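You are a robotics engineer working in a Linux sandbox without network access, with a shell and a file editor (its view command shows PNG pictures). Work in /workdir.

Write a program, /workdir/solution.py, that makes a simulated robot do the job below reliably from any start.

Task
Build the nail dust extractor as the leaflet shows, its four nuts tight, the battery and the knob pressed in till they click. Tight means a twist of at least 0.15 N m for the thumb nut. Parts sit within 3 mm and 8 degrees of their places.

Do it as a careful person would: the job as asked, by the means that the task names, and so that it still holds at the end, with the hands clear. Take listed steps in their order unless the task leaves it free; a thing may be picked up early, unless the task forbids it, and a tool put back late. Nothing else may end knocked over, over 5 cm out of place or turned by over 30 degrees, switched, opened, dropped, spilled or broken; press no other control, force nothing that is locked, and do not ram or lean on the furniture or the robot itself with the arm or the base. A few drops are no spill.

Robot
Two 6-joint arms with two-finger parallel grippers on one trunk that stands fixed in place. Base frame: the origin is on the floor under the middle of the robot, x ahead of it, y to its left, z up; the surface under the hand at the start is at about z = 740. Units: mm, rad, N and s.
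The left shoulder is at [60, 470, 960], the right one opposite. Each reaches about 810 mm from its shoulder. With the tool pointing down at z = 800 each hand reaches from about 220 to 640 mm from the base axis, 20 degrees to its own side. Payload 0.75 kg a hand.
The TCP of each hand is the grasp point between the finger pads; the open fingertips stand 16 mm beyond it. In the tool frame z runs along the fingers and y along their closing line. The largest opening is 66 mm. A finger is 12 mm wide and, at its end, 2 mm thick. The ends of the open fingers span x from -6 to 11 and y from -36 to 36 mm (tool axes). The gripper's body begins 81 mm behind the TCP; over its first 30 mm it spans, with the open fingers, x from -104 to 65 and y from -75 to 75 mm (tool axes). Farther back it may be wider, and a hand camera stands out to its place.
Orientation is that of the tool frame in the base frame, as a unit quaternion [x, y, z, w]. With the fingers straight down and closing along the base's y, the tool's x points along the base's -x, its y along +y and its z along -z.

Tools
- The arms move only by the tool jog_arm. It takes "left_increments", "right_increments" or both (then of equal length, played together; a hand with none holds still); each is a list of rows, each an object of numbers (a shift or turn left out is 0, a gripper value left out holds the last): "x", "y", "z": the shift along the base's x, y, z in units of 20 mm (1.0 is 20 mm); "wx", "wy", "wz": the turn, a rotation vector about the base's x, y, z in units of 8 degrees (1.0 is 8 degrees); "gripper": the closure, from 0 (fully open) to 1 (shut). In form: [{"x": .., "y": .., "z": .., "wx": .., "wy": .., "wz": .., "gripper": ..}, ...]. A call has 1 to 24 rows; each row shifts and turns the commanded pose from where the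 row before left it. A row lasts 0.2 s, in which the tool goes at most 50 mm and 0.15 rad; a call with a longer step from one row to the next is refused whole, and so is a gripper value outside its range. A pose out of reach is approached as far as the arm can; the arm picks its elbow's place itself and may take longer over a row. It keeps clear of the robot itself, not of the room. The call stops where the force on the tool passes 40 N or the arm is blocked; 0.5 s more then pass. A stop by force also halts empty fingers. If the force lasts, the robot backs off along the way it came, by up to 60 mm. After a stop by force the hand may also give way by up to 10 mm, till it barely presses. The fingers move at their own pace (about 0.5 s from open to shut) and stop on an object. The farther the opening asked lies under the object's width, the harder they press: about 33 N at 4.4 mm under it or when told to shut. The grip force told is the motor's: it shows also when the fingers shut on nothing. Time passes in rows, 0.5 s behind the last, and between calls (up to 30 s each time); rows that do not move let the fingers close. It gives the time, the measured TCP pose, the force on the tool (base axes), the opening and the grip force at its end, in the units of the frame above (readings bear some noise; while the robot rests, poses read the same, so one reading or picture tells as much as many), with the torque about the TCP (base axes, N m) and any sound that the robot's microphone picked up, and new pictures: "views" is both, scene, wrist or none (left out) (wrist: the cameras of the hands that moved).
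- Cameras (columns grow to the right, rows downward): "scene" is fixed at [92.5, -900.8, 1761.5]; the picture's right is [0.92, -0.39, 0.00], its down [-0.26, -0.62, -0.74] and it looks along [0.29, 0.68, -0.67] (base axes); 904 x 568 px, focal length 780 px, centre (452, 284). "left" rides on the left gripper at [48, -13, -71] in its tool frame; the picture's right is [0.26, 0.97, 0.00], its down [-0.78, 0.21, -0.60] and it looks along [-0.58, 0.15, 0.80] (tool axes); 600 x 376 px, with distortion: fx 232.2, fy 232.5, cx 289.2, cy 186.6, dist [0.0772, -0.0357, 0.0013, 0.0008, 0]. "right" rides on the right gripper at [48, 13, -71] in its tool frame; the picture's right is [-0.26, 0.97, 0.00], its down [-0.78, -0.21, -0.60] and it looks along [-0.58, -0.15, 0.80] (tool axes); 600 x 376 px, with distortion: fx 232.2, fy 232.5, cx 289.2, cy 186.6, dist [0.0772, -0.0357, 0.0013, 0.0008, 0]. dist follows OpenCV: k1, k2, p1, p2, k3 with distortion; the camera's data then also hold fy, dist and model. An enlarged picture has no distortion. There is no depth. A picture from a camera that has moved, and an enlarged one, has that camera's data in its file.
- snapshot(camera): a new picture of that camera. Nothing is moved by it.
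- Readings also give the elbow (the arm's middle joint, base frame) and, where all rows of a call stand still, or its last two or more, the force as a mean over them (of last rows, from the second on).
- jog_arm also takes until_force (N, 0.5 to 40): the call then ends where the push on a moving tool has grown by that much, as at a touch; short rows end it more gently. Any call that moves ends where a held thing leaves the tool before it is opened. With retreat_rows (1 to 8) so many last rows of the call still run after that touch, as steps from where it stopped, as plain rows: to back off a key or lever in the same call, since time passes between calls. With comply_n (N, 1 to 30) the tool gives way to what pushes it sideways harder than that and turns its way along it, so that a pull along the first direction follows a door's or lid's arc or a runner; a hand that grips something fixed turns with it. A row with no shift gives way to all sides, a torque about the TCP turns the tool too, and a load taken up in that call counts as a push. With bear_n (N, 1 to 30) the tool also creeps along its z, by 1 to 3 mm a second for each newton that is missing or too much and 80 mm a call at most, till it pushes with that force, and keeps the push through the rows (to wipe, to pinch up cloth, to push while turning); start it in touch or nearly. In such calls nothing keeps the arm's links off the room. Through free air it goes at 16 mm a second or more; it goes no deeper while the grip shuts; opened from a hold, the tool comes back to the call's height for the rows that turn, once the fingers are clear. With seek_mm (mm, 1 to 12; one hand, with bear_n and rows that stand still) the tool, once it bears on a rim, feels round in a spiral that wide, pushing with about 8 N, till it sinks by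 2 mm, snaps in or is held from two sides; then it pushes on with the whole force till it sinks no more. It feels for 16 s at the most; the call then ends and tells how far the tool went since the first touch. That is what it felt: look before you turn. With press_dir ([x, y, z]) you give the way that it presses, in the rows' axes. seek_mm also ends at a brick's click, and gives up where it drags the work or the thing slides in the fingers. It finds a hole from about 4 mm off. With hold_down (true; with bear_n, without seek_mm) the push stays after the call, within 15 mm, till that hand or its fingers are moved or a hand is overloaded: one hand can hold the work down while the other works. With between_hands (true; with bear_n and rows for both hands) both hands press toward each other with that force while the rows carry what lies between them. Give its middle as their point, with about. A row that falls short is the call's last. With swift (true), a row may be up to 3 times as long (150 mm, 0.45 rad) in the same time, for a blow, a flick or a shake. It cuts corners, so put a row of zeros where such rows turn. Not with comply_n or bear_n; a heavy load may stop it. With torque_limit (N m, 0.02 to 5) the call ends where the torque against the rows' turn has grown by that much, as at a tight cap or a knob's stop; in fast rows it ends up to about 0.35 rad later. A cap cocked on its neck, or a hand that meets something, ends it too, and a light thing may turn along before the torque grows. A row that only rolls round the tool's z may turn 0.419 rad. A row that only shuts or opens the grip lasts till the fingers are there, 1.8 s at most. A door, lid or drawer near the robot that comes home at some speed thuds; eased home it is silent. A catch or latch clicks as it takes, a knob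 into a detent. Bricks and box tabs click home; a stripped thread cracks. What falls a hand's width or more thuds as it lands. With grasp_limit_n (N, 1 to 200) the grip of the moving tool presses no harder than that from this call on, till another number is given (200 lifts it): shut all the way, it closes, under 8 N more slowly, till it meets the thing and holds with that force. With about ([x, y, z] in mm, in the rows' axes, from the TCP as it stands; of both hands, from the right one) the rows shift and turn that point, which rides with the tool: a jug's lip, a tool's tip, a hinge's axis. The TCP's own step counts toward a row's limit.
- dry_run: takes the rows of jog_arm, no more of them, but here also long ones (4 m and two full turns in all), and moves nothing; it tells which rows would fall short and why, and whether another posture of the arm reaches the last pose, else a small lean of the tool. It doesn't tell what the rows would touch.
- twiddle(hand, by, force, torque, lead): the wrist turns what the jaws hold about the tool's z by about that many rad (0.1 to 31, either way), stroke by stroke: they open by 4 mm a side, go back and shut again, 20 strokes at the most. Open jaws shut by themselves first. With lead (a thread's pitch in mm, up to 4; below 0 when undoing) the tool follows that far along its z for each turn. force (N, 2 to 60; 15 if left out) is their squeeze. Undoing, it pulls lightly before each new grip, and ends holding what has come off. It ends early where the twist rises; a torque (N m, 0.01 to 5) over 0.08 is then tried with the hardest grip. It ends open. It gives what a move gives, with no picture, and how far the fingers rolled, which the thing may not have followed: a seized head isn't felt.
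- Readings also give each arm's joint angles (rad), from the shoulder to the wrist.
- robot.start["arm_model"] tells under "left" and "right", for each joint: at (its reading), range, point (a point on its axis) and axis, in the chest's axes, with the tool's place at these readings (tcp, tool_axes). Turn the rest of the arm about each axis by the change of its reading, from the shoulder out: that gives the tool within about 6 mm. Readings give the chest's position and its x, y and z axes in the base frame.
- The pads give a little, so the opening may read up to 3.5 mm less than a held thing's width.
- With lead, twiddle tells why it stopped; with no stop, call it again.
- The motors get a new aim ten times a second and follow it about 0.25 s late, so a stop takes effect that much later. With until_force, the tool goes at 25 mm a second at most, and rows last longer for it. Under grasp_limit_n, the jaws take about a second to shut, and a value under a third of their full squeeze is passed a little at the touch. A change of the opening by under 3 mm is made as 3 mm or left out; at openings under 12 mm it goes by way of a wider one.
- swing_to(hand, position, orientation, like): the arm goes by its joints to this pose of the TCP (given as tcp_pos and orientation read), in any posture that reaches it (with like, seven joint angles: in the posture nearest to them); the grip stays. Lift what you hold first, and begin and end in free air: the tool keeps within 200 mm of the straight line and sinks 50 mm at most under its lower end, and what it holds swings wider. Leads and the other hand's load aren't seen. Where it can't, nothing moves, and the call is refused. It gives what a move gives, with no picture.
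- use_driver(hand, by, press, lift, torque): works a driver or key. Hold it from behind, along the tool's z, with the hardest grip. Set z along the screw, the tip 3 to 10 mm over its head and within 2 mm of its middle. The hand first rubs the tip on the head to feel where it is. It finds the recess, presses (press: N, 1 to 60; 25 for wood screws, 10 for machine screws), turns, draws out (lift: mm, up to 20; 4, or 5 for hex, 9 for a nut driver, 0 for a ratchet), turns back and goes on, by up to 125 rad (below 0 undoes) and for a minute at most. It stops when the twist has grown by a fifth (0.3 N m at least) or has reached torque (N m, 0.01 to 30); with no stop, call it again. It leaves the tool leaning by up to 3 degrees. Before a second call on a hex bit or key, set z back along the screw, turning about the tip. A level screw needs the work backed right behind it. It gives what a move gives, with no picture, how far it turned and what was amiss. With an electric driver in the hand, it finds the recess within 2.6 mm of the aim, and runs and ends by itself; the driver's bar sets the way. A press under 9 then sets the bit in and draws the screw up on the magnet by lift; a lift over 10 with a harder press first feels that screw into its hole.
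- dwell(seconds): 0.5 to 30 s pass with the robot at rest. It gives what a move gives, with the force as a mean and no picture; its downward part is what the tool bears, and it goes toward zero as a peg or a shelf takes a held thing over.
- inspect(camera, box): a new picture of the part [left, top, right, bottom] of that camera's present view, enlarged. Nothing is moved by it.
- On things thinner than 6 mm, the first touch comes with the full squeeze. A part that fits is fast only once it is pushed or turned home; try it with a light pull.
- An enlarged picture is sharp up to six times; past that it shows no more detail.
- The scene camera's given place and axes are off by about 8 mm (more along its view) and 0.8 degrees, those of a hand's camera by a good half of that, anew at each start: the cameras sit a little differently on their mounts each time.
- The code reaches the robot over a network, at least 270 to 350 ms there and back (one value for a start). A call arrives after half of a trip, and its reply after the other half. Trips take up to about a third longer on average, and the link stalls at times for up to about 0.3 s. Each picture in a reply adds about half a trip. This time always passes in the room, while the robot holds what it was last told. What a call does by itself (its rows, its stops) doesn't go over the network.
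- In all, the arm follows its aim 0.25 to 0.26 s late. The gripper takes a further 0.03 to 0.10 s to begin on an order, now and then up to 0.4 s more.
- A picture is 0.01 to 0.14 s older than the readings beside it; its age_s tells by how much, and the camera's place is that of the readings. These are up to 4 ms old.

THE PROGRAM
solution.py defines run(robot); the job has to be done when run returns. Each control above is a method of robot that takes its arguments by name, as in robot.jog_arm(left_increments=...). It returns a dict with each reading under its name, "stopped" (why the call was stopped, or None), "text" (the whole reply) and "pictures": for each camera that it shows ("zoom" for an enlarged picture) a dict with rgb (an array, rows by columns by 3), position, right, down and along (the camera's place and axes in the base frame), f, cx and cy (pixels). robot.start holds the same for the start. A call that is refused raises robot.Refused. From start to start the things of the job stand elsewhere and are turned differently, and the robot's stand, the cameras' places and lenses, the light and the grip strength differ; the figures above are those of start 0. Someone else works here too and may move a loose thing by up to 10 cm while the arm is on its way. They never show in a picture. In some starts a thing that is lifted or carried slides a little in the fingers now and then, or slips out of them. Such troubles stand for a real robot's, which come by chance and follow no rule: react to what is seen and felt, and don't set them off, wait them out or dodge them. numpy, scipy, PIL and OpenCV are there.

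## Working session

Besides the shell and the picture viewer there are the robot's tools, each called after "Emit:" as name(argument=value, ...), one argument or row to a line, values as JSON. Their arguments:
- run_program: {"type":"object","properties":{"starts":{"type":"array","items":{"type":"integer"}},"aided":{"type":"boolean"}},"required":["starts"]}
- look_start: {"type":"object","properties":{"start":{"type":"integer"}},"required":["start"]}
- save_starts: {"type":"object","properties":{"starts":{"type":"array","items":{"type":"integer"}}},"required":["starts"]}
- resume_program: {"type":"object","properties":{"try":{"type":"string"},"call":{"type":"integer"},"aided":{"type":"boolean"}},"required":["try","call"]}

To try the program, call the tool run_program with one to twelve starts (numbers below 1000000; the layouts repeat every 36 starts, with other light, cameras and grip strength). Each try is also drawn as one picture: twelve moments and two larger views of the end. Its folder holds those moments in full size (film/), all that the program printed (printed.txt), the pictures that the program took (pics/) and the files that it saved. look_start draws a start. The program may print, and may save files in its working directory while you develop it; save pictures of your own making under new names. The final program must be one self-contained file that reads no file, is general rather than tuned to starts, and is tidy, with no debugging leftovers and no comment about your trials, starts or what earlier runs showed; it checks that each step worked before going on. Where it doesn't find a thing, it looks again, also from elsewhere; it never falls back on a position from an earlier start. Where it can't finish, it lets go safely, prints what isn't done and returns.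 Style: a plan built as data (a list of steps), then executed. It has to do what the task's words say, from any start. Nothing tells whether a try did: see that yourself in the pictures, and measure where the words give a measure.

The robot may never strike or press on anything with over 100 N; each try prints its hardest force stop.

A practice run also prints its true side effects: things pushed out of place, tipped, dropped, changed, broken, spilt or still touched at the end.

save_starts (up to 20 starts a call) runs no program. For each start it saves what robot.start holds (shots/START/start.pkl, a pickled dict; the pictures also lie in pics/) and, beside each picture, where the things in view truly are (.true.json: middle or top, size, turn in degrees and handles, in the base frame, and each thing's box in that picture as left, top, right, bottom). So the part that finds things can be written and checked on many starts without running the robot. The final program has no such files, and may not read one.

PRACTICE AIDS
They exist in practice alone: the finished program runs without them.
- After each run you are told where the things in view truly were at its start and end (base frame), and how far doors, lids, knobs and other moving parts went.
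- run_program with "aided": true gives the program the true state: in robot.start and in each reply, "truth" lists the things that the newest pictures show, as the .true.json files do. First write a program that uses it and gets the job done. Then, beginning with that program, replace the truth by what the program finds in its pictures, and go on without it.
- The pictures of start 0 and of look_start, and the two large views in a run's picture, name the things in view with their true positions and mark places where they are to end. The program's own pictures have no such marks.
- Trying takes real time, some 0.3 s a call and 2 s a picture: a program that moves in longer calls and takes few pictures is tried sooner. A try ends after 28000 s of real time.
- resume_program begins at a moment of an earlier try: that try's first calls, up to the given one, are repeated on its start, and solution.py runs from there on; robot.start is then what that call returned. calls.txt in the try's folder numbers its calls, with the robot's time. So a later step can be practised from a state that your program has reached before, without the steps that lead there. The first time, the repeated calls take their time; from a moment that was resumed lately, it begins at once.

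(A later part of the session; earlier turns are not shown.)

```bash
cd /workdir && cat src/k_builder.py
```

```text
# ---------------------------------------------------------------- the job

class Step:
    """One line of the plan: which kind of part goes where in the housing's frame, and what is then done to it.

    mouth: the height at which the part meets its guides. low: the height at which it is let go, if not in its seat.
    rests: the height to which it slides from there. play: by how much the fingers open to let it go.
    """

    def __init__(self, kind, place, yaw=0.0, mouth=POST_TOP, low=None, rests=None, play=6, then=None):
        self.kind, self.seat, self.mouth, self.play, self.then = kind, flat(place, yaw), mouth, play, then
        self.low = low or place[2]
        self.rests = rests or self.low
        self.rise = max(mouth + 22, POST_TOP + 15) - self.low

    def at(self, height):
        return raised(self.seat, height - self.seat[2, 3])

    def next_carry(self, planner):
        bench = planner.bench
        return planner.next_carry(bench.loose(self.kind), self.kind.alike(bench.housing @ self.at(self.low)), self.rise, self.play)

    def effort(self, bench, housing):
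        """How awkward the seat is for the hands with the housing standing so."""
        grips = Grips(self.kind, np.eye(4))
        puts = np.array(self.kind.alike(housing @ self.at(self.low)))[:2, None] @ grips.poses
        return min(9, *((strain(arm, puts, self.rise) + grips.costs).min() for arm in bench.arms))

    def __str__(self):
        return "the %s at %.0f, %.0f" % (self.kind.name, *self.seat[:2, 3])


PLAN = [
    *[Step(DAMPER, (x, y, FLOOR), low=79, rests=FLOOR) for x, y in POSTS],
    Step(FAN, (0, 0, 18.5)),
    *[Step(SPACER, (x, y, 43.5), low=79, rests=43.5) for x, y in POSTS],
    Step(FRAME, (0, 0, 53.5)),
    *[Step(CASSETTE, (0, y, 55.5), mouth=65.5) for y in (26.7, -26.7)],
    Step(GRILLE, (0, 0, 76.5)),
    *[Step(NUT, (x, y, 78.4), low=83.4, then="tighten") for x, y in POSTS],
    Step(KNOB, (-42, -108, 48), mouth=56, low=50, then="press"),
    Step(BATTERY, (59.5, -108, 21.5), mouth=DECK, low=37.5, rests=34.5, play=4, then="press"),
    Step(REST, (105, 0, WALL_TOP), yaw=np.pi / 2, mouth=87),
]
PITCH = 0.8
FIRM_TWIST = 0.22  # N m: what the task asks for, and the wrist's own friction on top


class Builder(Worker):
    """Does the steps of the plan."""
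    TRIES = 9
    delivered = None  # the last step whose part has been over its seat

    def persist(self, name, action, recovery):
        """Tries an action several times, with a recovery after each failure."""
        for attempt in range(self.TRIES):
            try:
                if attempt:
                    recovery()
                return action()
            except (Trouble, self.bench.arms[0].robot.Refused) as trouble:
                print("%s: %s" % (name, trouble))
        raise Trouble("%s failed %d times" % (name, self.TRIES))

    def prepare(self):
        self.persist("the calibration", lambda: calibrate(self.bench), self.clear_hands)
        self.persist("the survey", self.finder.survey, self.clear_hands)

    def do(self, step):
        self.persist(step, lambda: self.complete(step), lambda: self.recover(step))

    def complete(self, step):
        thing = self.part_at(step) or self.fit(step)
        if step.then and not thing.fast:
            getattr(self, step.then)(step, thing)
            self.locate_housing()

    def recover(self, step):
        """Frees the hands, and finds out where the housing stands and whether the step's part is in its seat."""
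        self.clear_hands()
        self.locate_housing()
        thing = self.part_at(step)
        if thing and not self.is_there(thing):
            self.lose(thing)
        elif not thing and self.delivered is step and self.finder.missing(step.kind):
            for height in {step.rests, step.seat[2, 3]}:
                thing = Thing(step.kind, self.bench.housing @ step.at(height))
                if self.is_there(thing):
                    thing.seated = True
                    return self.bench.things.append(thing)
        if len(self.shunned) > 2:
            self.review(self.shunned[-1][:3, 3])

    def part_at(self, step):
        """The part that is in a step's seat, if any."""
        seat = (self.bench.housing @ step.seat)[:2, 3]
        return next((thing for thing in self.bench.things
                     if thing.kind is step.kind and thing.seated and np.linalg.norm(thing.pose[:2, 3] - seat) < 10), None)

    def make_room(self, step):
        """Moves what keeps the hands from a part: its nearest neighbour, or else the housing while that is open."""
        bench = self.bench
        thing = bench.loose(step.kind)[0]
        others = [other for other in bench.things if not other.seated and other is not thing]
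        nearest = min(others, key=lambda other: np.linalg.norm(other.middle - thing.middle) - other.kind.radius, default=None)
        if hindrance(bench, thing) < 9:
            if nearest and np.linalg.norm(nearest.middle - thing.middle) < nearest.kind.radius + 130:
                self.set_aside(nearest, thing.middle, 150)
        elif bench.loose(GRILLE):
            self.shift_housing(PLAN[PLAN.index(step):])

    def fetch(self, step):
        """Gets a part into a hand that can take it to its seat."""
        self.find_again(step.kind)
        if step is PLAN[0] or step.kind is GRILLE:
            self.shift_housing(PLAN[PLAN.index(step):])
        for _ in range(5):
            if not self.bench.loose(step.kind):
                raise Trouble("no such part is to be seen")
            how = step.next_carry(self.planner)
            if not how:
                self.make_room(step)
                how = step.next_carry(self.planner) or step.next_carry(Planner(self.bench, self.shunned, graze=2.5))
            if not how:
                raise self.lose(self.bench.loose(step.kind)[0], "can't be got to its place")
            self.take(how)
            if how.stop is None:
                return how
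            self.relay(how)
        raise Trouble("it doesn't get within reach")

    def fit(self, step):
        if step.kind.radius > 60:
            self.locate_housing()
        how = self.fetch(step)
        arm, thing, goal = how.arm, how.thing, inverse(self.bench.housing) @ how.goal
        self.check_load(arm)
        for miss in [np.zeros(3), np.zeros(3), *compass(4)]:
            self.bench.travel(arm, raised(self.bench.housing @ goal @ inverse(arm.grip), step.rise))
            clearness = self.check_load(arm)
            place, self.delivered = self.housing_from(arm) @ goal, step
            if self.insert(arm, shifted(place, miss), step.mouth - step.low, clearness):
                break
            arm.rise(step.rise)
        else:
            raise Trouble("it doesn't go in")
        self.let_go(arm, step.rise, step.play)
        thing.pose = raised(place, step.rests - step.low)
        if self.sighted(arm, thing, thing.pose) is None and not self.is_there(thing):
            raise self.lose(thing, "doesn't show in its seat")
        thing.pose, thing.seated, self.shunned = self.bench.housing @ raised(goal, step.rests - step.low), True, []
        return thing

    def insert(self, arm, place, depth, clearness):
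        """Lowers a part into its guides, which begin so far above the place; tells whether it got there."""
        tool = place @ inverse(arm.grip)
        level, leeway = tool[2, 3], np.clip(depth / 2, 2.5, 4.5)
        arm.descend(raised(tool, depth + 2.5), 0.6)
        if np.hypot(*arm.error[:2]) > 1.3:
            return False
        for radius in (2, 3.5, 5, None):
            if arm.sink(level + max(0, depth - 6), 2.5, 6):
                arm.sink(level - 2, 4, 6)
            if arm.tool[2, 3] < level + leeway or not radius:
                break
            arm.wiggle(radius)
        if arm.tool[2, 3] > level + leeway or self.check_load(arm) < 0.72 * clearness:
            return False
        tilt = tilt_of(arm.load.pose)
        return tilt < 0.15 and arm.load.pose[2, 3] + tilt * arm.load.kind.radius < place[2, 3] + leeway + 1.5

    def tighten(self, step, nut):
        """Runs a nut down stroke by stroke, till it has stood up to a firm twist from two grips running."""
        arm, grips = self.planner.stroke(nut)
        place, looked, firm = nut.pose, -np.inf, 0
        arm.open_to(36)
        self.bench.travel(arm, raised(pose(nut.pose[:3, 3]) @ grips[0], 12))
        while firm < 2:
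            carefully = nut.turned > 30
            if carefully or nut.turned > looked + 6:
                place, looked = self.sighted(arm, nut, pose(place[:3, 3])), nut.turned
                if place is None:
                    raise Trouble("it doesn't show on its post")
            if nut.turned > 70:
                raise Trouble("it doesn't get tight")
            tools = [pose(place[:3, 3] - i * TURN_STEP * PITCH / (2 * np.pi) * UP) @ grip for i, grip in enumerate(grips)]
            done, tight = self.turn(arm, tools, 4 * (nut.turned < 4), 2 - firm if carefully else 0)
            place = raised(place, tools[done][2, 3] - tools[0][2, 3])
            nut.pose = raised(nut.pose, place[2, 3] - nut.pose[2, 3])
            nut.turned, firm = nut.turned + done * TURN_STEP, (firm + 1) * tight
        nut.fast = True
        arm.rise(30)

    def turn(self, arm, tools, lower, proofs):
        """One stroke through these poses, aimed so much lower to bear on the nut.

        It ends at so many firm twists, if any are asked for. Tells how far it got, and whether it ended so.
        """
        arm.dip(tools[0])
        arm.open_to(0, grasp_limit_n=40 if proofs else NUT.squeeze)
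        if abs(arm.gap - 21) > 2.5:
            raise Trouble("it isn't between the fingers")
        done, twists, tight = 0, [], False
        while done < len(tools) - 1 and not tight:
            piece = tools[done + 1:done + 3 if proofs else None]
            arm.follow([raised(tool, -lower) for tool in piece])
            done += len(piece)
            twists.append(arm.twist)
            tight = 0 < proofs <= sum(twist > FIRM_TWIST for twist in twists) + (twists[-1] > 1.5 * FIRM_TWIST)
        arm.open_to(36)
        arm.play([arm.reachable(tool) + arm.HOVER for tool in tools[done::-1]])
        return done, tight

    def press(self, step, thing):
        """Presses on a part's middle with the shut fingertips, harder and harder till it clicks."""
        top, stroke = carry(thing.pose, 2 * thing.kind.middle), (self.bench.housing @ step.seat)[2, 3] - thing.pose[2, 3]
        outwards = [heading(top - arm.chain.shoulder) for arm in self.bench.arms]
        arm, tool = self.planner.fingertips_at(top, outwards, 0, stroke * UP, [thing])
        arm.open_to(0, grasp_limit_n=10)
        self.bench.travel(arm, raised(tool, 30))
        arm.descend(raised(tool, 8))
        arm.clicked, force = False, 6
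        arm.sink(tool[2, 3] + stroke - 3, 1.5, 3)
        while not arm.clicked and force < 36:
            level = arm.tool[2, 3]
            arm.bear(force)
            force += 2.5 * (level - arm.tool[2, 3] < 0.7)
        thing.pose, thing.fast = raised(thing.pose, np.clip(arm.tool[2, 3] - tool[2, 3], stroke, 0)), arm.clicked
        arm.bear(0)
        arm.rise(30)
        if not thing.fast:
            raise Trouble("it doesn't click")

    def finish(self):
        """Leaves the hands empty and clear of the work."""
        for _ in range(2):
            with contextlib.suppress(Trouble):
                self.clear_hands()
                for arm in self.bench.arms:
                    self.bench.park(arm)
                return
        for arm in self.bench.arms:
            with contextlib.suppress(Trouble):
                if arm.load:
                    arm.sink(TABLE, 4, 3)
                    self.let_go(arm, 60)


def run(robot):
    builder, steps = Builder(robot), list(PLAN)
    try:
        builder.prepare()
        while steps:
            builder.do(steps[0])
            steps.pop(0)
    except (Trouble, robot.Refused) as trouble:
        print("Stopped, as %s. Not done:" % trouble, "; ".join(map(str, steps)))
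    builder.finish()
```

```bash
cd /workdir && cat src/d_parts.py src/f_bench.py
```

```text
# ---------------------------------------------------------------- the parts (mm); each stands on its origin

WALL_TOP, FLOOR, DECK, POST_TOP = 77.7, 8.5, 46.1, 88.5
HOUSING_MIDDLE = np.array([25.0, -26.0, 0.0])
POSTS = [(52.5, 52.5), (52.5, -52.5), (-52.5, 52.5), (-52.5, -52.5)]


def housing_shape():
    """The origin is under the middle of the posts; x points to the back, y to the left."""
    s = Shape(4)
    s.rectangle((-81.9, 132.1), (-81.9, 81.9), WALL_TOP)
    s.rectangle((-78.2, 78.2), (-78.2, 78.2), WALL_TOP, -LIGHT)
    s.rectangle((-78.2, 78.2), (-78.2, 78.2), FLOOR)
    s.rectangle((-81.9, 132.1), (-134.1, -81.9), DECK)
    s.rectangle((25.1, 93.8), (-125.2, -90.6), DECK, -LIGHT)
    s.rectangle((25.1, 93.8), (-125.2, -90.6), DECK - 24.4)
    s.line((-81.9, -134.1, 6), (132.1, -134.1, 6))
    s.line((-81.9, -134.1, 6), (-81.9, -81.9, 6))
    for y, top in ((-134.1, DECK), (-81.9, DECK), (81.9, WALL_TOP)):
        s.line((-81.9, y, 6), (-81.9, y, top))
    s.solids = [box(xs, ys, (0, top)) for xs, ys, top in (
        ((-82, -78), (-82, 82), WALL_TOP), ((78, 132), (-82, 82), WALL_TOP), ((-82, 132), (78, 82), WALL_TOP),
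        ((-82, 132), (-82, -78), WALL_TOP), ((-82, 25), (-134, -80), DECK), ((94, 132), (-134, -80), DECK),
        ((-82, 132), (-134, -125.2), DECK), ((-82, 132), (-90.6, -80), DECK), ((-80, 80), (-80, 80), FLOOR))]
    for x, y in POSTS:
        s.drum(x, y, 2.35, (FLOOR + 3, POST_TOP - 2))
    for y in (50, -50):
        s.drum(105, y, 3.8, (WALL_TOP + 1, 86))
    s.drum(-42, -108, 2.85, (DECK + 1, 54))
    return s


def mat_shape(half_x, pins, rails):
    s = Shape(6)
    s.rectangle((-half_x, half_x), (-145, 145), 8, -LIGHT, 10)
    s.solids = [box((-half_x - 1, half_x + 1), (-146, 146), (0, 6))]
    s.solids += [box((x - 2.5, x + 2.5), (y - 2.5, y + 2.5), (6, 12)) for x, y in pins]
    s.solids += [box((-20, 130), (y - 4.5, y + 4.5), (6, 15.5)) for y in rails]
    return s


def wedge(front, back, half_width):
    """The room that the leaflet takes, which leans back along x."""
    profile = (front, 0), (front + 148.5, 264), (back - 40, 264), (back, 0)
    return Solid([(x, y, z) for x, z in profile for y in (-half_width, half_width)])


def leaflet_shape():
    s, up = Shape(8, [wedge(0, 190, 211)]), np.array([0.49, 0, 0.87])
    for height in (0, 8, 96, 184, 272, 303):
        s.line(height * up + [0, -210, 0], height * up + [0, 210, 0])
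    for y in (-210, -101.5, 0, 101.5, 210):
        s.line((0, y, 0), (303 if abs(y) > 200 else 272) * up + [0, y, 0])
    return s


def ring_shape(radius, tint):
    s = Shape(0.8)
    s.drum(0, 0, radius, (0.35, 9.45), tint)
    s.circle(0, 0, 9.2, 2.82, -LIGHT)
    return s


def nut_shape():
    s = Shape(1.2)
    s.drum(0, 0, 11.0, (4.2, 13.5), RED)
    s.circle(0, 0, 14, 3.5, -LIGHT)
    s.circle(0, 0, 14, 10.6)
    s.circle(0, 0, 0, 3.3, -LIGHT)
    return s


def knob_shape():
    s = Shape(1.2)
    s.drum(0, 0, 10.97, (0, 14.6), RED)
    s.circle(0, 0, 16, 9.6)
    for radius in (3.25, 3.3, 3.35):  # the bore is what tells its underside, so it counts threefold
        s.circle(0, 0, 0, radius, -LIGHT)
    return s


def fan_shape():
    s = Shape(3)
    s.block(60, 60, (0, 25), 0.1, 6, -LIGHT)
    s.rectangle((-60, 60), (-60, 60), 25, corner=7)
    s.circle(0, 0, 25, 55.7)
    s.circle(0, 0, 25.6, 14.1, LIGHT)
    for x, y in POSTS:
        s.circle(x, y, 24.3, 2.8, -LIGHT)
    return s


def frame_shape():
    """Its bar and its pockets run along x."""
    s = Shape(3)
    for side in (1, -1):
        s.line((side * 60, -44, 11.5), (side * 60, 44, 11.5))
        s.line((-40, side * 8.55, 11.5), (40, side * 8.55, 11.5), (0, -side, 0), LIGHT)
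        s.line((-40, side * 45.4, 11.5), (40, side * 45.4, 11.5))
        for end in (1, -1):
            s.line((end * 41.5, side * 10, 11.5), (end * 41.5, side * 42, 11.5))
            s.line((end * 3, side * 12, 2), (end * 3, side * 40, 2), (-end, 0, 0), LIGHT)
            s.line((end * 36.1, side * 12, 2), (end * 36.1, side * 40, 2), (end, 0, 0), LIGHT)
        s.solids += [box((side * 41.5, side * 60), (-60, 60), (0, 11.4)), box((-42, 42), (side * 45, side * 47), (0, 11.4))]
    s.solids.append(box((-42, 42), (-8.5, 8.5), (0, 11.4)))
    for x, y in POSTS:
        s.drum(x, y, 6, (13, 22.6))
        s.circle(x, y, 23, 5.9, LIGHT)
        s.circle(x, y, 22.6, 2.8, -LIGHT)
    return s


def cassette_shape():
    s = Shape(2)
    s.block(40.65, 17.7, (0, 20), 0.5, 1.5, TEAL)
    s.lips((-39.2, 39.2), (-16.2, 16.2), 19.55, -TEAL, 2)
    return s


def grille_shape():
    """Its slots run along x."""
    s = Shape(3)
    s.rectangle((-77.2, 77.2), (-77.2, 77.2), 1.3, corner=6)
    for y in range(-40, 41, 10):
        for xs in ((11.5, 60.6), (-60.6, -11.5)):
            s.rectangle(xs, (y - 2.3, y + 2.3), 1.3, -LIGHT, 1.3)
    for x, y in POSTS:
        s.circle(x, y, 1.3, 2.5, -LIGHT)
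    s.drum(0, 0, 8, (1.5, 14.4), RED)
    s.solids.append(box((-77, 77), (-77, 77), (0, 1.3)))
    return s


def battery_shape():
    s = Shape(2)
    s.block(33.9, 16.8, (0, 42), 2.5, 2.5, -LIGHT)
    for x in (-7, 0, 7):
        s.rectangle((x - 2.5, x + 2.5), (-9.5, 9.5), 42, GREEN, 1)
    return s


def rest_shape():
    s = Shape(3)
    s.block(76.3, 23.2, (0, 12), 0.5, 8, RED, levels=(-1,))
    s.block(76.1, 23.1, (12, 30), 7.5, 7.5, RED, levels=(1,))
    for x in (50, -50):
        s.circle(x, 0, 0, 4.6, -LIGHT)
    return s


class Kind:
    """A sort of part.

    turns: in how many headings it fits (0: in any).
    hold: the width of what the fingers hold, and from which height to which they may hold it.
    squeeze: the force to hold it with. handle: it is held by something round.
    colour: the name of the colour that gives it away. topples: how many of its ways to lie are looked for.
    """

    def __init__(self, name, shape, size, turns, hold, squeeze, colour, handle=False, topples=0):
        self.name, self.shape, self.size, self.turns = name, shape, np.array(size, float), turns
        self.width, self.lowest, self.highest = hold
        self.squeeze, self.colour, self.handle = squeeze, colour, handle or not turns
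        self.middle = size[2] / 2 * UP
        self.radius = np.hypot(*size[:2]) / 2 if turns else size[0] / 2
        self.corners = np.vstack([solid.corners for solid in shape.solids])
        self.skin = Solid(self.corners).skin(max(6.0, self.radius / 5))
        falls = [(0, 0, 0), (0, np.pi / 2, 0), (0, np.pi, 0), (np.pi / 2, 0, 0)][:topples + 1]
        self.stances = [self.standing(spin(fall)) for fall in falls]
        self.leanings = [] if turns else [self.standing(spin([0, tilt, 0])) for tilt in (0.45, 0.95)]
        self.reversible = topples == 1

    def extent(self, direction):
        """Its size along a direction of its own frame."""
        if self.turns:
            return np.abs(direction) @ self.size
        return self.size[0] * np.hypot(*direction[:2]) + self.size[2] * abs(direction[2])

    def standing(self, turn):
        """Its pose when it lies turned so, with its middle over the origin."""
        return pose(self.extent(turn[2]) / 2 * UP - turn @ self.middle, turn)

    def alike(self, place):
        """The poses that look like this one."""
        count = self.turns or 24
        return [place @ flat((0, 0, 0), i * 2 * np.pi / count) for i in range(count)]


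DAMPER = Kind("damper", ring_shape(7.49, BLUE), (15, 15, 10), 0, (15, 2.7, 10), 14, "blue", topples=1)
SPACER = Kind("spacer", ring_shape(6.03, YELLOW), (12, 12, 10), 0, (12, 2.7, 10), 15, "cream", topples=1)
FAN = Kind("fan", fan_shape(), (120, 120, 25), 4, (40, 17, 25.6), 30, "black", handle=True)
FRAME = Kind("frame", frame_shape(), (120, 120, 23), 2, (17, 3.5, 11.5), 30, None)
CASSETTE = Kind("cassette", cassette_shape(), (81.3, 35.4, 20), 2, (35.4, 11.5, 20), 15, "teal", topples=3)
GRILLE = Kind("grille", grille_shape(), (154, 154, 15), 2, (16, 4, 15), 30, None, handle=True)
NUT = Kind("nut", nut_shape(), (22, 22, 14), 0, (22, 4.5, 14), 15, "copper", topples=2)
KNOB = Kind("knob", knob_shape(), (22, 22, 16), 0, (22, 5, 14.6), 20, "copper", topples=2)
BATTERY = Kind("battery", battery_shape(), (68, 34, 42), 2, (34, 33.5, 39.5), 30, "black", topples=3)
REST = Kind("wrist rest", rest_shape(), (152, 46, 30), 2, (46, 5, 24), 20, "pink", topples=3)
HOUSING = housing_shape()
KIT = {REST: 1, CASSETTE: 2, FAN: 1, BATTERY: 1, GRILLE: 1, FRAME: 1, NUT: 4, KNOB: 1, DAMPER: 4, SPACER: 4}
PATCH_AREAS = {"blue": (60, 500), "cream": (50, 350), "copper": (70, 1000), "teal": (300, 5000),
               "pink": (1500, 15000), "black": (1200, 25000)}

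ROBOT_DECK = Shape(solids=[box((-300, 188), (-700, 700), (0, 838))])

# What surrounds the housing, from its middle: a wall and a shelf, where the leaflet may be, and where to look for props.
WALLS = Shape(solids=[box((-400, 600), (600, 700), (0, 800)), box((100, 600), (-900, -615), (0, 800))])
LEAFLET_ZONE = Shape(solids=[wedge(155, 480, 300)])
PINS = list(itertools.product((-66, -112), (-105.6, -35.2, 35.2, 105.6)))
PROPS = {"left mat": (mat_shape(135.5, PINS, ()), (-15, 300, 0), (72, 42)),
         "right mat": (mat_shape(143, (), (21.5, 96.5)), (-5, -295, 0), (72, 42)),
         "leaflet": (leaflet_shape(), (225, 0, 0), (60, 90))}
MATS = ["left mat", "right mat"]


class Thing:
    """A part that has been found."""

    def __init__(self, kind, place):
        self.kind, self.pose = kind, place
        self.seated, self.fast, self.turned = False, False, 0.0

    @property
    def middle(self):
        return carry(self.pose, self.kind.middle)


# ---------------------------------------------------------------- the bench

class Bench:
    """Knows where things are, and moves the hands between them."""

    def __init__(self, robot):
        self.arms = [Arm(robot, "left"), Arm(robot, "right")]
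        self.calibration = Calibration(self.arms)
        self.props = {"robot": (ROBOT_DECK, pose())}
        self.middle, self.things, self.away = None, [], []
        self.chance = np.random.default_rng(0)

    @property
    def housing(self):
        return self.props["housing"][1]

    def lay_out(self, housing):
        """The housing stands in the middle of the work space."""
        self.middle = np.r_[carry(housing, HOUSING_MIDDLE)[:2], TABLE]
        self.props.update(housing=(HOUSING, housing), walls=(WALLS, pose(self.middle)), leaflet=(LEAFLET_ZONE, pose(self.middle)))

    def move_housing(self, place):
        """Notes that the housing, with all that is fitted to it, now stands here."""
        place = flat([*place[:2, 3], self.housing[2, 3]], yaw_of(place))
        for thing in self.things:
            if thing.seated:
                thing.pose = place @ inverse(self.housing) @ thing.pose
        self.props["housing"] = HOUSING, place

    def loose(self, kind):
        return [thing for thing in self.things if thing.kind is kind and not thing.seated]

    def solids(self, but=()):
        """The placed solids of all but these things and props."""
        bodies = {**self.props, **{thing: (thing.kind.shape, thing.pose) for thing in self.things}}
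        return [(solid, place) for body, (shape, place) in bodies.items() if body not in but for solid in shape.solids]

    def room(self, points, but=(), enough=25.0, ground=TABLE):
        """How far each point is from the table and from all that stands on it, up to what is enough."""
        room = np.minimum(points[:, 2] - ground, enough)
        low, high = points.min(0) - enough, points.max(0) + enough
        for solid, place in self.solids(but):
            corners = carry(place, solid.corners)
            if (corners.min(0) < high).all() and (corners.max(0) > low).all():
                room = np.minimum(room, solid.distance(carry(inverse(place), points)))
        return room

    def support(self, spot, span):
        """The height at which a thing this wide lies with its middle over a spot."""
        for mat in set(MATS) & set(self.props):
            x, y, _ = carry(inverse(self.props[mat][1]), spot)
            if mat == "right mat" and span > 140 and -5 < x < 115 and abs(y - 59) < 22:
                return TABLE + 16
            if abs(x) < 120 and abs(y) < 130:
                return TABLE + 8
        return TABLE

    def landing(self, thing):
        """A spot a little over the foot of a part that has fallen straight down."""
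        points = carry(thing.pose, thing.kind.skin)
        fall = next(fall for fall in itertools.count(0, 3) if self.room(points - fall * UP, [thing]).min() < 3)
        return np.r_[thing.middle[:2], points[:, 2].min() - fall + 7]

    def in_sight(self, eye, points, but=()):
        shown = np.ones(len(points), bool)
        for solid, place in self.solids(but):
            back = inverse(place)
            shown &= ~solid.hides(carry(back, points), carry(back, eye), 0)
        return shown

    def detours(self, arm, goal):
        """Postures to pass on the way to a pose: none, then ever higher and nearer ones, then some to the side."""
        yield []
        for aside, (level, reach) in itertools.product((0, 60, -60, 130, -130), (
                (860, 590), (900, 590), (950, 590), (900, 480), (980, 450), (1000, 370))):
            yield [arm.posture(arm.lifted(shifted(tool, [0, aside, 0]), level, reach)) for tool in (arm.target, goal)]

    def way(self, arm, goal):
        """Postures that lead to a pose through free air, the lowest such way; None if there is none."""
        skin, but = arm.skin(), [arm.load]
        ends = np.array([self.room(carry(tool, skin), but).min() for tool in (arm.target, goal)])
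        for margin, over in itertools.product((22, 10), self.detours(arm, goal)):
            corners = [arm.aim, *over, arm.posture(goal)]
            if any(q is None for q in corners):
                continue
            postures = []
            for a, b in zip(corners, corners[1:]):
                steps = np.abs(b - a) / [0.06, 0.06, 0.11, 0.12, 0.12, 0.13] * (1.5 if arm.load else 1)
                shares = np.linspace(0, 1, int(np.ceil(steps.max() * 1.3)) + 1)[1:]
                postures += [a + (b - a) * (share - np.sin(2 * np.pi * share) / 15) for share in shares]
            tools = [arm.chain.forward(q + arm.offsets) for q in postures]
            gone = np.array([[np.linalg.norm(tool[:3, 3] - end[:3, 3]) for end in (arm.target, goal)] for tool in tools])
            if all(self.room(carry(tool, skin), but).min() > min(margin, (ends - 3 + far * 0.2).min()) for tool, far in zip(tools, gone)):
                return postures
        return None

    def travel(self, arm, goal):
        """Takes a hand to a pose, with the other one out of the way."""
        for other in self.arms:
            if other is not arm:
                self.park(other)
        if arm in self.away:
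            self.away.remove(arm)
        self.go(arm, goal)

    def go(self, arm, goal):
        postures = self.way(arm, goal)
        if postures is None:
            raise Trouble("there is no free way for the %s hand" % arm.side)
        arm.trim = np.zeros(6)
        arm.play(postures or [arm.aim])
        arm.adrift |= np.linalg.norm(arm.error[:3]) > 5
        if arm.adrift and arm.aim[2] > arm.EASY_ELBOW:
            arm.anchor()

    def park(self, arm):
        if arm not in self.away:
            self.go(arm, hand_pose(arm.chain.shoulder * [0, 0.9, 0] + [320, 0, 1020]))
            self.away.append(arm)

    def aimed(self, arm, target, distance, yaw, lean, roll=0.0, aside=0.0):
        """The tool pose that shows a target in the part of the picture that the fingers leave free, so far aside."""
        tool = hand_pose((0, 0, 0), heading(target - arm.chain.shoulder) + yaw, lean) @ pose(axes=spin([roll, 0, 0]))
        sight = unit([1.1 * np.tan(aside), -0.41 - 0.15 * abs(aside), 1])
        return shifted(tool, target - carry(tool @ arm.nominal_mount, distance * sight))

    def is_free(self, arm, tool):
        return self.room(carry(tool, arm.skin()), [arm.load]).min() > 22

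    def vantage(self, target, distance, unlike=(), arms=None, but=()):
        """An arm and a pose for it that show the target well, from another side than these eyes."""
        options = []
        for arm, yaw, lean, roll in itertools.product(arms or self.arms, np.arange(-3, 4) * 0.5, np.arange(-4, 6) * 0.15,
                                                      np.arange(-2, 3) * 0.3):
            tool = self.aimed(arm, target, distance, yaw, lean, roll, roll)
            q, eye = arm.easy_posture(tool), arm.camera(tool)[:3, 3]
            if q is not None:
                sight = unit(eye - target)
                apart = min([np.arccos(np.clip(sight @ unit(other - target), -1, 1)) for other in unlike], default=1)
                cost = (np.abs(q - arm.aim).max() + 1.5 * (arm in self.away) + 4 * abs(np.arccos(sight[2]) - 0.35)
                        + 15 * max(0, 0.55 - apart) + 3 * abs(roll))
                options.append((cost, arm, tool, eye))
        for _, arm, tool, eye in sorted(options, key=lambda option: option[0]):
            if (self.in_sight(eye, target + 8 * compass(4), [*MATS, *but]).all() and self.is_free(arm, tool)
                    and self.way(arm, tool) is not None):
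                return arm, tool
        raise Trouble("no hand can look at %.0f, %.0f" % tuple(target[:2]))
```

```bash
cd /workdir && cat src/h_finder.py && cat dev/off.py dev/t1.py dev/pt.py dev/build.py
```

```text
def around(middle, half):
    return np.array([middle + half * np.array([x, y, 0]) for x in (-1, 1) for y in (-1, 1)])


def stride_of(views, kind, place):
    """The size in pixels of the smallest detail worth fitting."""
    scale = min(view.focal[0] / view.depth(place[:3, 3]) for view in views)
    return float(np.clip(scale * kind.shape.step / 3.5, 1, 2.5))


def evidence(fit, kind):
    """Grows with the length of the edges that the pictures bear out, and shrinks with that of the others."""
    return (fit.support - 0.45 * fit.count) * kind.shape.step


def refit(views, kind, guess, doubt, blurs=Fit.NEAR):
    return Fit(views, kind.shape, guess, doubt, blurs, stride=stride_of(views, kind, guess))


def rivals_at(view, spot, kinds, reach):
    """The best fits near a spot of these kinds of parts, in the ways that they may lie, each with its kind."""
    rivals = []
    for kind in kinds:
        places = grid(spot - 7 * UP, reach, reach, kind.shape.step * 1.5)
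        for stance in sorted(kind.stances + kind.leanings, key=lambda stance: not is_level(stance)):
            if not is_level(stance) and any(fit.quality > 0.72 and is_level(fit.pose) for fit, other in rivals if other is kind):
                break
            span = 2 * np.pi / ((kind.turns or 99) if is_level(stance) else 1)
            doubt = spread([3, 3, 5], [1.5, 1.5, 8] if is_level(stance) and not kind.turns else [6, 6, 8])
            guesses = search([view], kind.shape, places, np.arange(0, span, 0.13 if kind.turns else 0.26), 4, 3, stance)
            fits = [refit([view], kind, guess, doubt, Fit.WIDE) for _, guess in guesses]
            rivals += [(fit, kind) for fit in sorted(fits, key=lambda fit: -evidence(fit, kind))[:2] if fit.quality > 0.38]
    return sorted(rivals, key=lambda rival: -evidence(*rival))[:8]


def settled(views, kind, guess):
    """The fit to several views; a level one, unless a tilted one is clearly better."""
    fit = refit(views, kind, guess, spread([4, 4, 6], 8), Fit.WIDE)
    middle, upright = carry(fit.pose, kind.middle), fit.pose[:3, np.abs(fit.pose[2, :3]).argmax()]
    if not kind.turns and abs(fit.pose[2, 2]) < 0.7:
        level = flat(middle, heading(fit.pose[:3, 2])) @ pose(axes=kind.stances[1][:3, :3]) @ pose(-kind.middle)
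    else:
        level = nudged(fit.pose, np.r_[0, 0, 0, np.cross(upright * np.sign(upright[2]), UP)], middle)
    level = refit(views, kind, level, spread(3, [0.05, 0.05, 5]))
    for joint in fit, level:
        singles = [refit([view], kind, joint.pose, spread(1, 0.2)) for view in views]
        joint.support, joint.count = sum(single.support for single in singles), sum(single.count for single in singles)
    return level if level.support > 0.96 * fit.support else fit


def verdict(views, rivals):
    """The rival that the views bear out best. A part is taken to stand upright unless they clearly tell otherwise."""
    def weight(rival):
        return evidence(*rival) * (1.0 if is_upright(rival[0].pose) else 0.85)
    return max(((settled(views, kind, fit.pose), kind) for fit, kind in rivals), key=weight)


class Finder:
    """Finds the parts on the table."""
    GOOD = 0.52

    def __init__(self, bench):
        self.bench = bench

    def missing(self, kind):
        return KIT[kind] - sum(thing.kind is kind for thing in self.bench.things)

    def unexplained(self, eye, spot, kind):
        """Where a part lies that shows in line with a spot on the table; None if what is known explains it."""
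        bench = self.bench
        ray = spot + np.outer(np.arange(108, -7, -3), (eye - spot) / (eye - spot)[2])
        if not bench.in_sight(eye, spot[None], {*bench.props, *bench.things} - {"leaflet"}).all() or any(
                np.linalg.norm(ray - thing.middle, axis=1).min() < thing.kind.radius + 7
                for thing in bench.things if kind.colour and thing.kind.colour == kind.colour):
            return None
        blocked = np.flatnonzero(bench.room(ray[:-2], MATS, 4) < 3)
        spot = ray[max(0, blocked[0] - 2)] if len(blocked) else spot
        return spot if (np.abs(spot - bench.middle - [35, -20, 0])[:2] < [310, 600]).all() else None

    def colour_clues(self, views, colour):
        clues = []
        for view in views:
            for name, pixel, area in view.patches():
                spot = view.on_level(pixel, TABLE + 12)
                if name == colour and PATCH_AREAS[name][0] < area < PATCH_AREAS[name][1]:
                    clues.append((area * min(1, (380 / np.linalg.norm(spot - view.eye)) ** 6), view.eye, spot[0]))
        spots, weights = np.reshape([clue[2] for clue in clues], (-1, 3)), np.array([clue[0] for clue in clues])
        for _, eye, spot in clues:
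            near = np.linalg.norm(spots - spot, axis=1) < 0.4 * np.sqrt(PATCH_AREAS[colour][1])
            yield weights[near].sum(), eye, weights[near] @ spots[near] / weights[near].sum()

    def edge_clues(self, views, kind):
        free = grid(self.bench.middle + [0, -20, 10], 200, 560, 9)
        free = free[self.bench.room(free, MATS, 15, 0) > 14]
        for view in views:
            spots = free[view.shows(free) & (np.linalg.norm(free - view.eye, axis=1) < 430)]
            if len(spots):
                score, place = search([view], kind.shape, spots, np.radians(np.arange(0, 180, 10)), 1, 3)[0]
                yield score, view.eye, place[:3, 3] + 4 * UP

    def examine(self, spot, kinds):
        """Looks at a spot from two sides; gives the part of these kinds that lies there, if any."""
        radius = max(kind.radius for kind in kinds)
        first, arm = self.close_up(spot, radius, 18 + 0.45 * radius)
        rivals = rivals_at(first, spot, kinds, 10 + 0.45 * radius)
        if not rivals:
            return None
        fit, kind = rivals[0]
        second, _ = self.close_up(carry(fit.pose, kind.middle), kind.radius, 22, [first.eye], [arm])
        fit, kind = verdict([first, second], rivals)
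        return Thing(kind, fit.pose) if fit.quality > self.GOOD else None

    def close_up(self, spot, radius, margin, unlike=(), arms=None):
        arm, tool = self.bench.vantage(spot, 165 + 1.9 * radius, unlike, arms)
        self.bench.travel(arm, tool)
        return arm.zoom(around(spot, radius + margin)), arm

    def gather(self, views, kinds, height):
        """Follows up what these views show of the missing parts, up to a height above the table."""
        for kind in kinds:
            if not self.missing(kind):
                continue
            clues = self.colour_clues(views, kind.colour) if kind.colour else self.edge_clues(views, kind)
            tried = []
            for _, eye, spot in sorted(clues, key=lambda clue: -clue[0]):
                if not self.missing(kind) or len(tried) >= KIT[kind] + 6:
                    break
                spot = self.unexplained(eye, spot, kind)
                if spot is not None and spot[2] < TABLE + height and all(
                        np.linalg.norm(spot - other) > 8 + 0.4 * kind.radius for other in tried):
                    tried.append(spot)
                    self.follow_up(spot, kind)

    def follow_up(self, spot, kind):
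        kinds = [other for other in KIT if other is kind or kind.colour and other.colour == kind.colour and self.missing(other)]
        try:
            thing = self.examine(spot, kinds)
        except Stopped:
            raise
        except Trouble:
            return
        if thing and self.bench.room(thing.middle[None], MATS, ground=0).min() > 2:
            self.bench.things.append(thing)

    def survey(self):
        """The first look over the table."""
        bench = self.bench
        views = list(sweep(bench, work_space(bench, 15), 50))
        bench.props.update(find_props(bench, views))
        spots = work_space(bench, 15)
        for view in views:
            spots = spots[~(shows_well(view, spots) & bench.in_sight(view.eye, spots, MATS))]
        self.gather([*views, *sweep(bench, spots, 25)], KIT, 15)
        for _ in range(2):
            self.search(KIT, bench.middle, 700, 15)

    def search(self, kinds, near, reach, height):
        """Looks for the missing parts of these kinds within reach of a place."""
        if any(self.missing(kind) for kind in kinds):
            spots = work_space(self.bench, height)
            spots = spots[np.linalg.norm((spots - near)[:, :2], axis=1) < reach]
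            self.gather(list(sweep(self.bench, spots, len(spots) // 80)), kinds, height)
import os; os.chdir('/workdir/out')
exec(open('/workdir/dev/ld.py').read())
exec(open('/workdir/dev/harness.py').read())
class _R: start=None
PX=Proxy(_R())
def ck(run,tag): return restore(PX,f'/workdir/runs/{run}/ck_{tag}.pkl')
import json
def pic(path):
    d=json.load(open(path+'.json')); d['rgb']=cv2.imread(path+'.png')[...,::-1].copy(); return d
def views_of(run,w,lo,hi,zoom=False):
    out=[]
    calls={int(l.split()[0]):l.split()[3] for l in open(f'/workdir/runs/{run}/calls.txt')}
    for f in sorted(glob.glob(f'/workdir/runs/{run}/pics/*.json'),key=lambda f:int(f.split('/')[-1].split('_')[0])):
        n,side=f.split('/')[-1][:-5].split('_')[:2]; n=int(n)
        if lo<=n<=hi and side!='scene' and ('zoom' in f)==zoom:
            d=pic(f[:-5]); arm=min(w.bench.arms,key=lambda a:(a.side not in f,a.chain.solve(camera_pose(d)@inverse(a.nominal_mount)) is None,np.linalg.norm(a.chain.wrist(camera_pose(d)@inverse(a.nominal_mount)))))
            v=arm.view_of(d); v.n=n; out.append(v)
    return out
exec(open('/workdir/dev/off.py').read())
w=ck('033_start12','18'); b=w.bench
th=b.loose(BATTERY)[0]
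step=PLAN[18]
H=b.housing
for tilt,z in ((19,33),(-19,33),(10,36),(3,40),(0,46.1)):
    th.pose=H@pose([59.5+(2 if tilt>0 else -2),-108,z],spin([0,-np.radians(tilt),0]))
    P=Planner(b)
    g=Grips(BATTERY,th.pose)
    print(tilt,th.pose[:3,3],len(g.poses),'strain',np.isfinite(P.take_costs(g,th.pose)).sum(1),'takes',np.isfinite(P.takes(th,g,50)).sum(1))
    costs=P.take_costs(g,th.pose)
    for a,i in list(cheapest(costs))[:6]:
        tool=th.pose@g.poses[i]
        out=[]
        for gap in (41,39,38):
            skin=hand_skin(gap); pts=carry(tool,skin); need=np.clip(0.07*(16-skin[:,2])-3,-3,8)
            room=b.room(pts,[th],12,-100); j=np.argmin(room-np.maximum(need+2,1)); out.append((gap,room[j].round(1),skin[j].round(0)))
        print('   ',a,costs[a,i].round(1),'tip',carry(inverse(H)@tool,FINGERTIP),out)
    how=step.next_carry(Planner(b,(),2.5)); print(how and (how.arm.side,how.cost,how.stop))
def sub(f,a,b,n=1):
    p=f'/workdir/src/{f}.py' if '/' not in f else f; s=open(p).read()
    assert s.count(a)==n,(f,a[:60],s.count(a)); open(p,'w').write(s.replace(a,b))
import sys,glob
s=''.join(open(f).read() for f in sorted(glob.glob('/workdir/src/*.py')))
for f in sys.argv[1:]: s+='\n\n'+open(f'/workdir/dev/{f}.py').read()
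compile(s,'solution.py','exec'); open('/workdir/solution.py','w').write(s)
```

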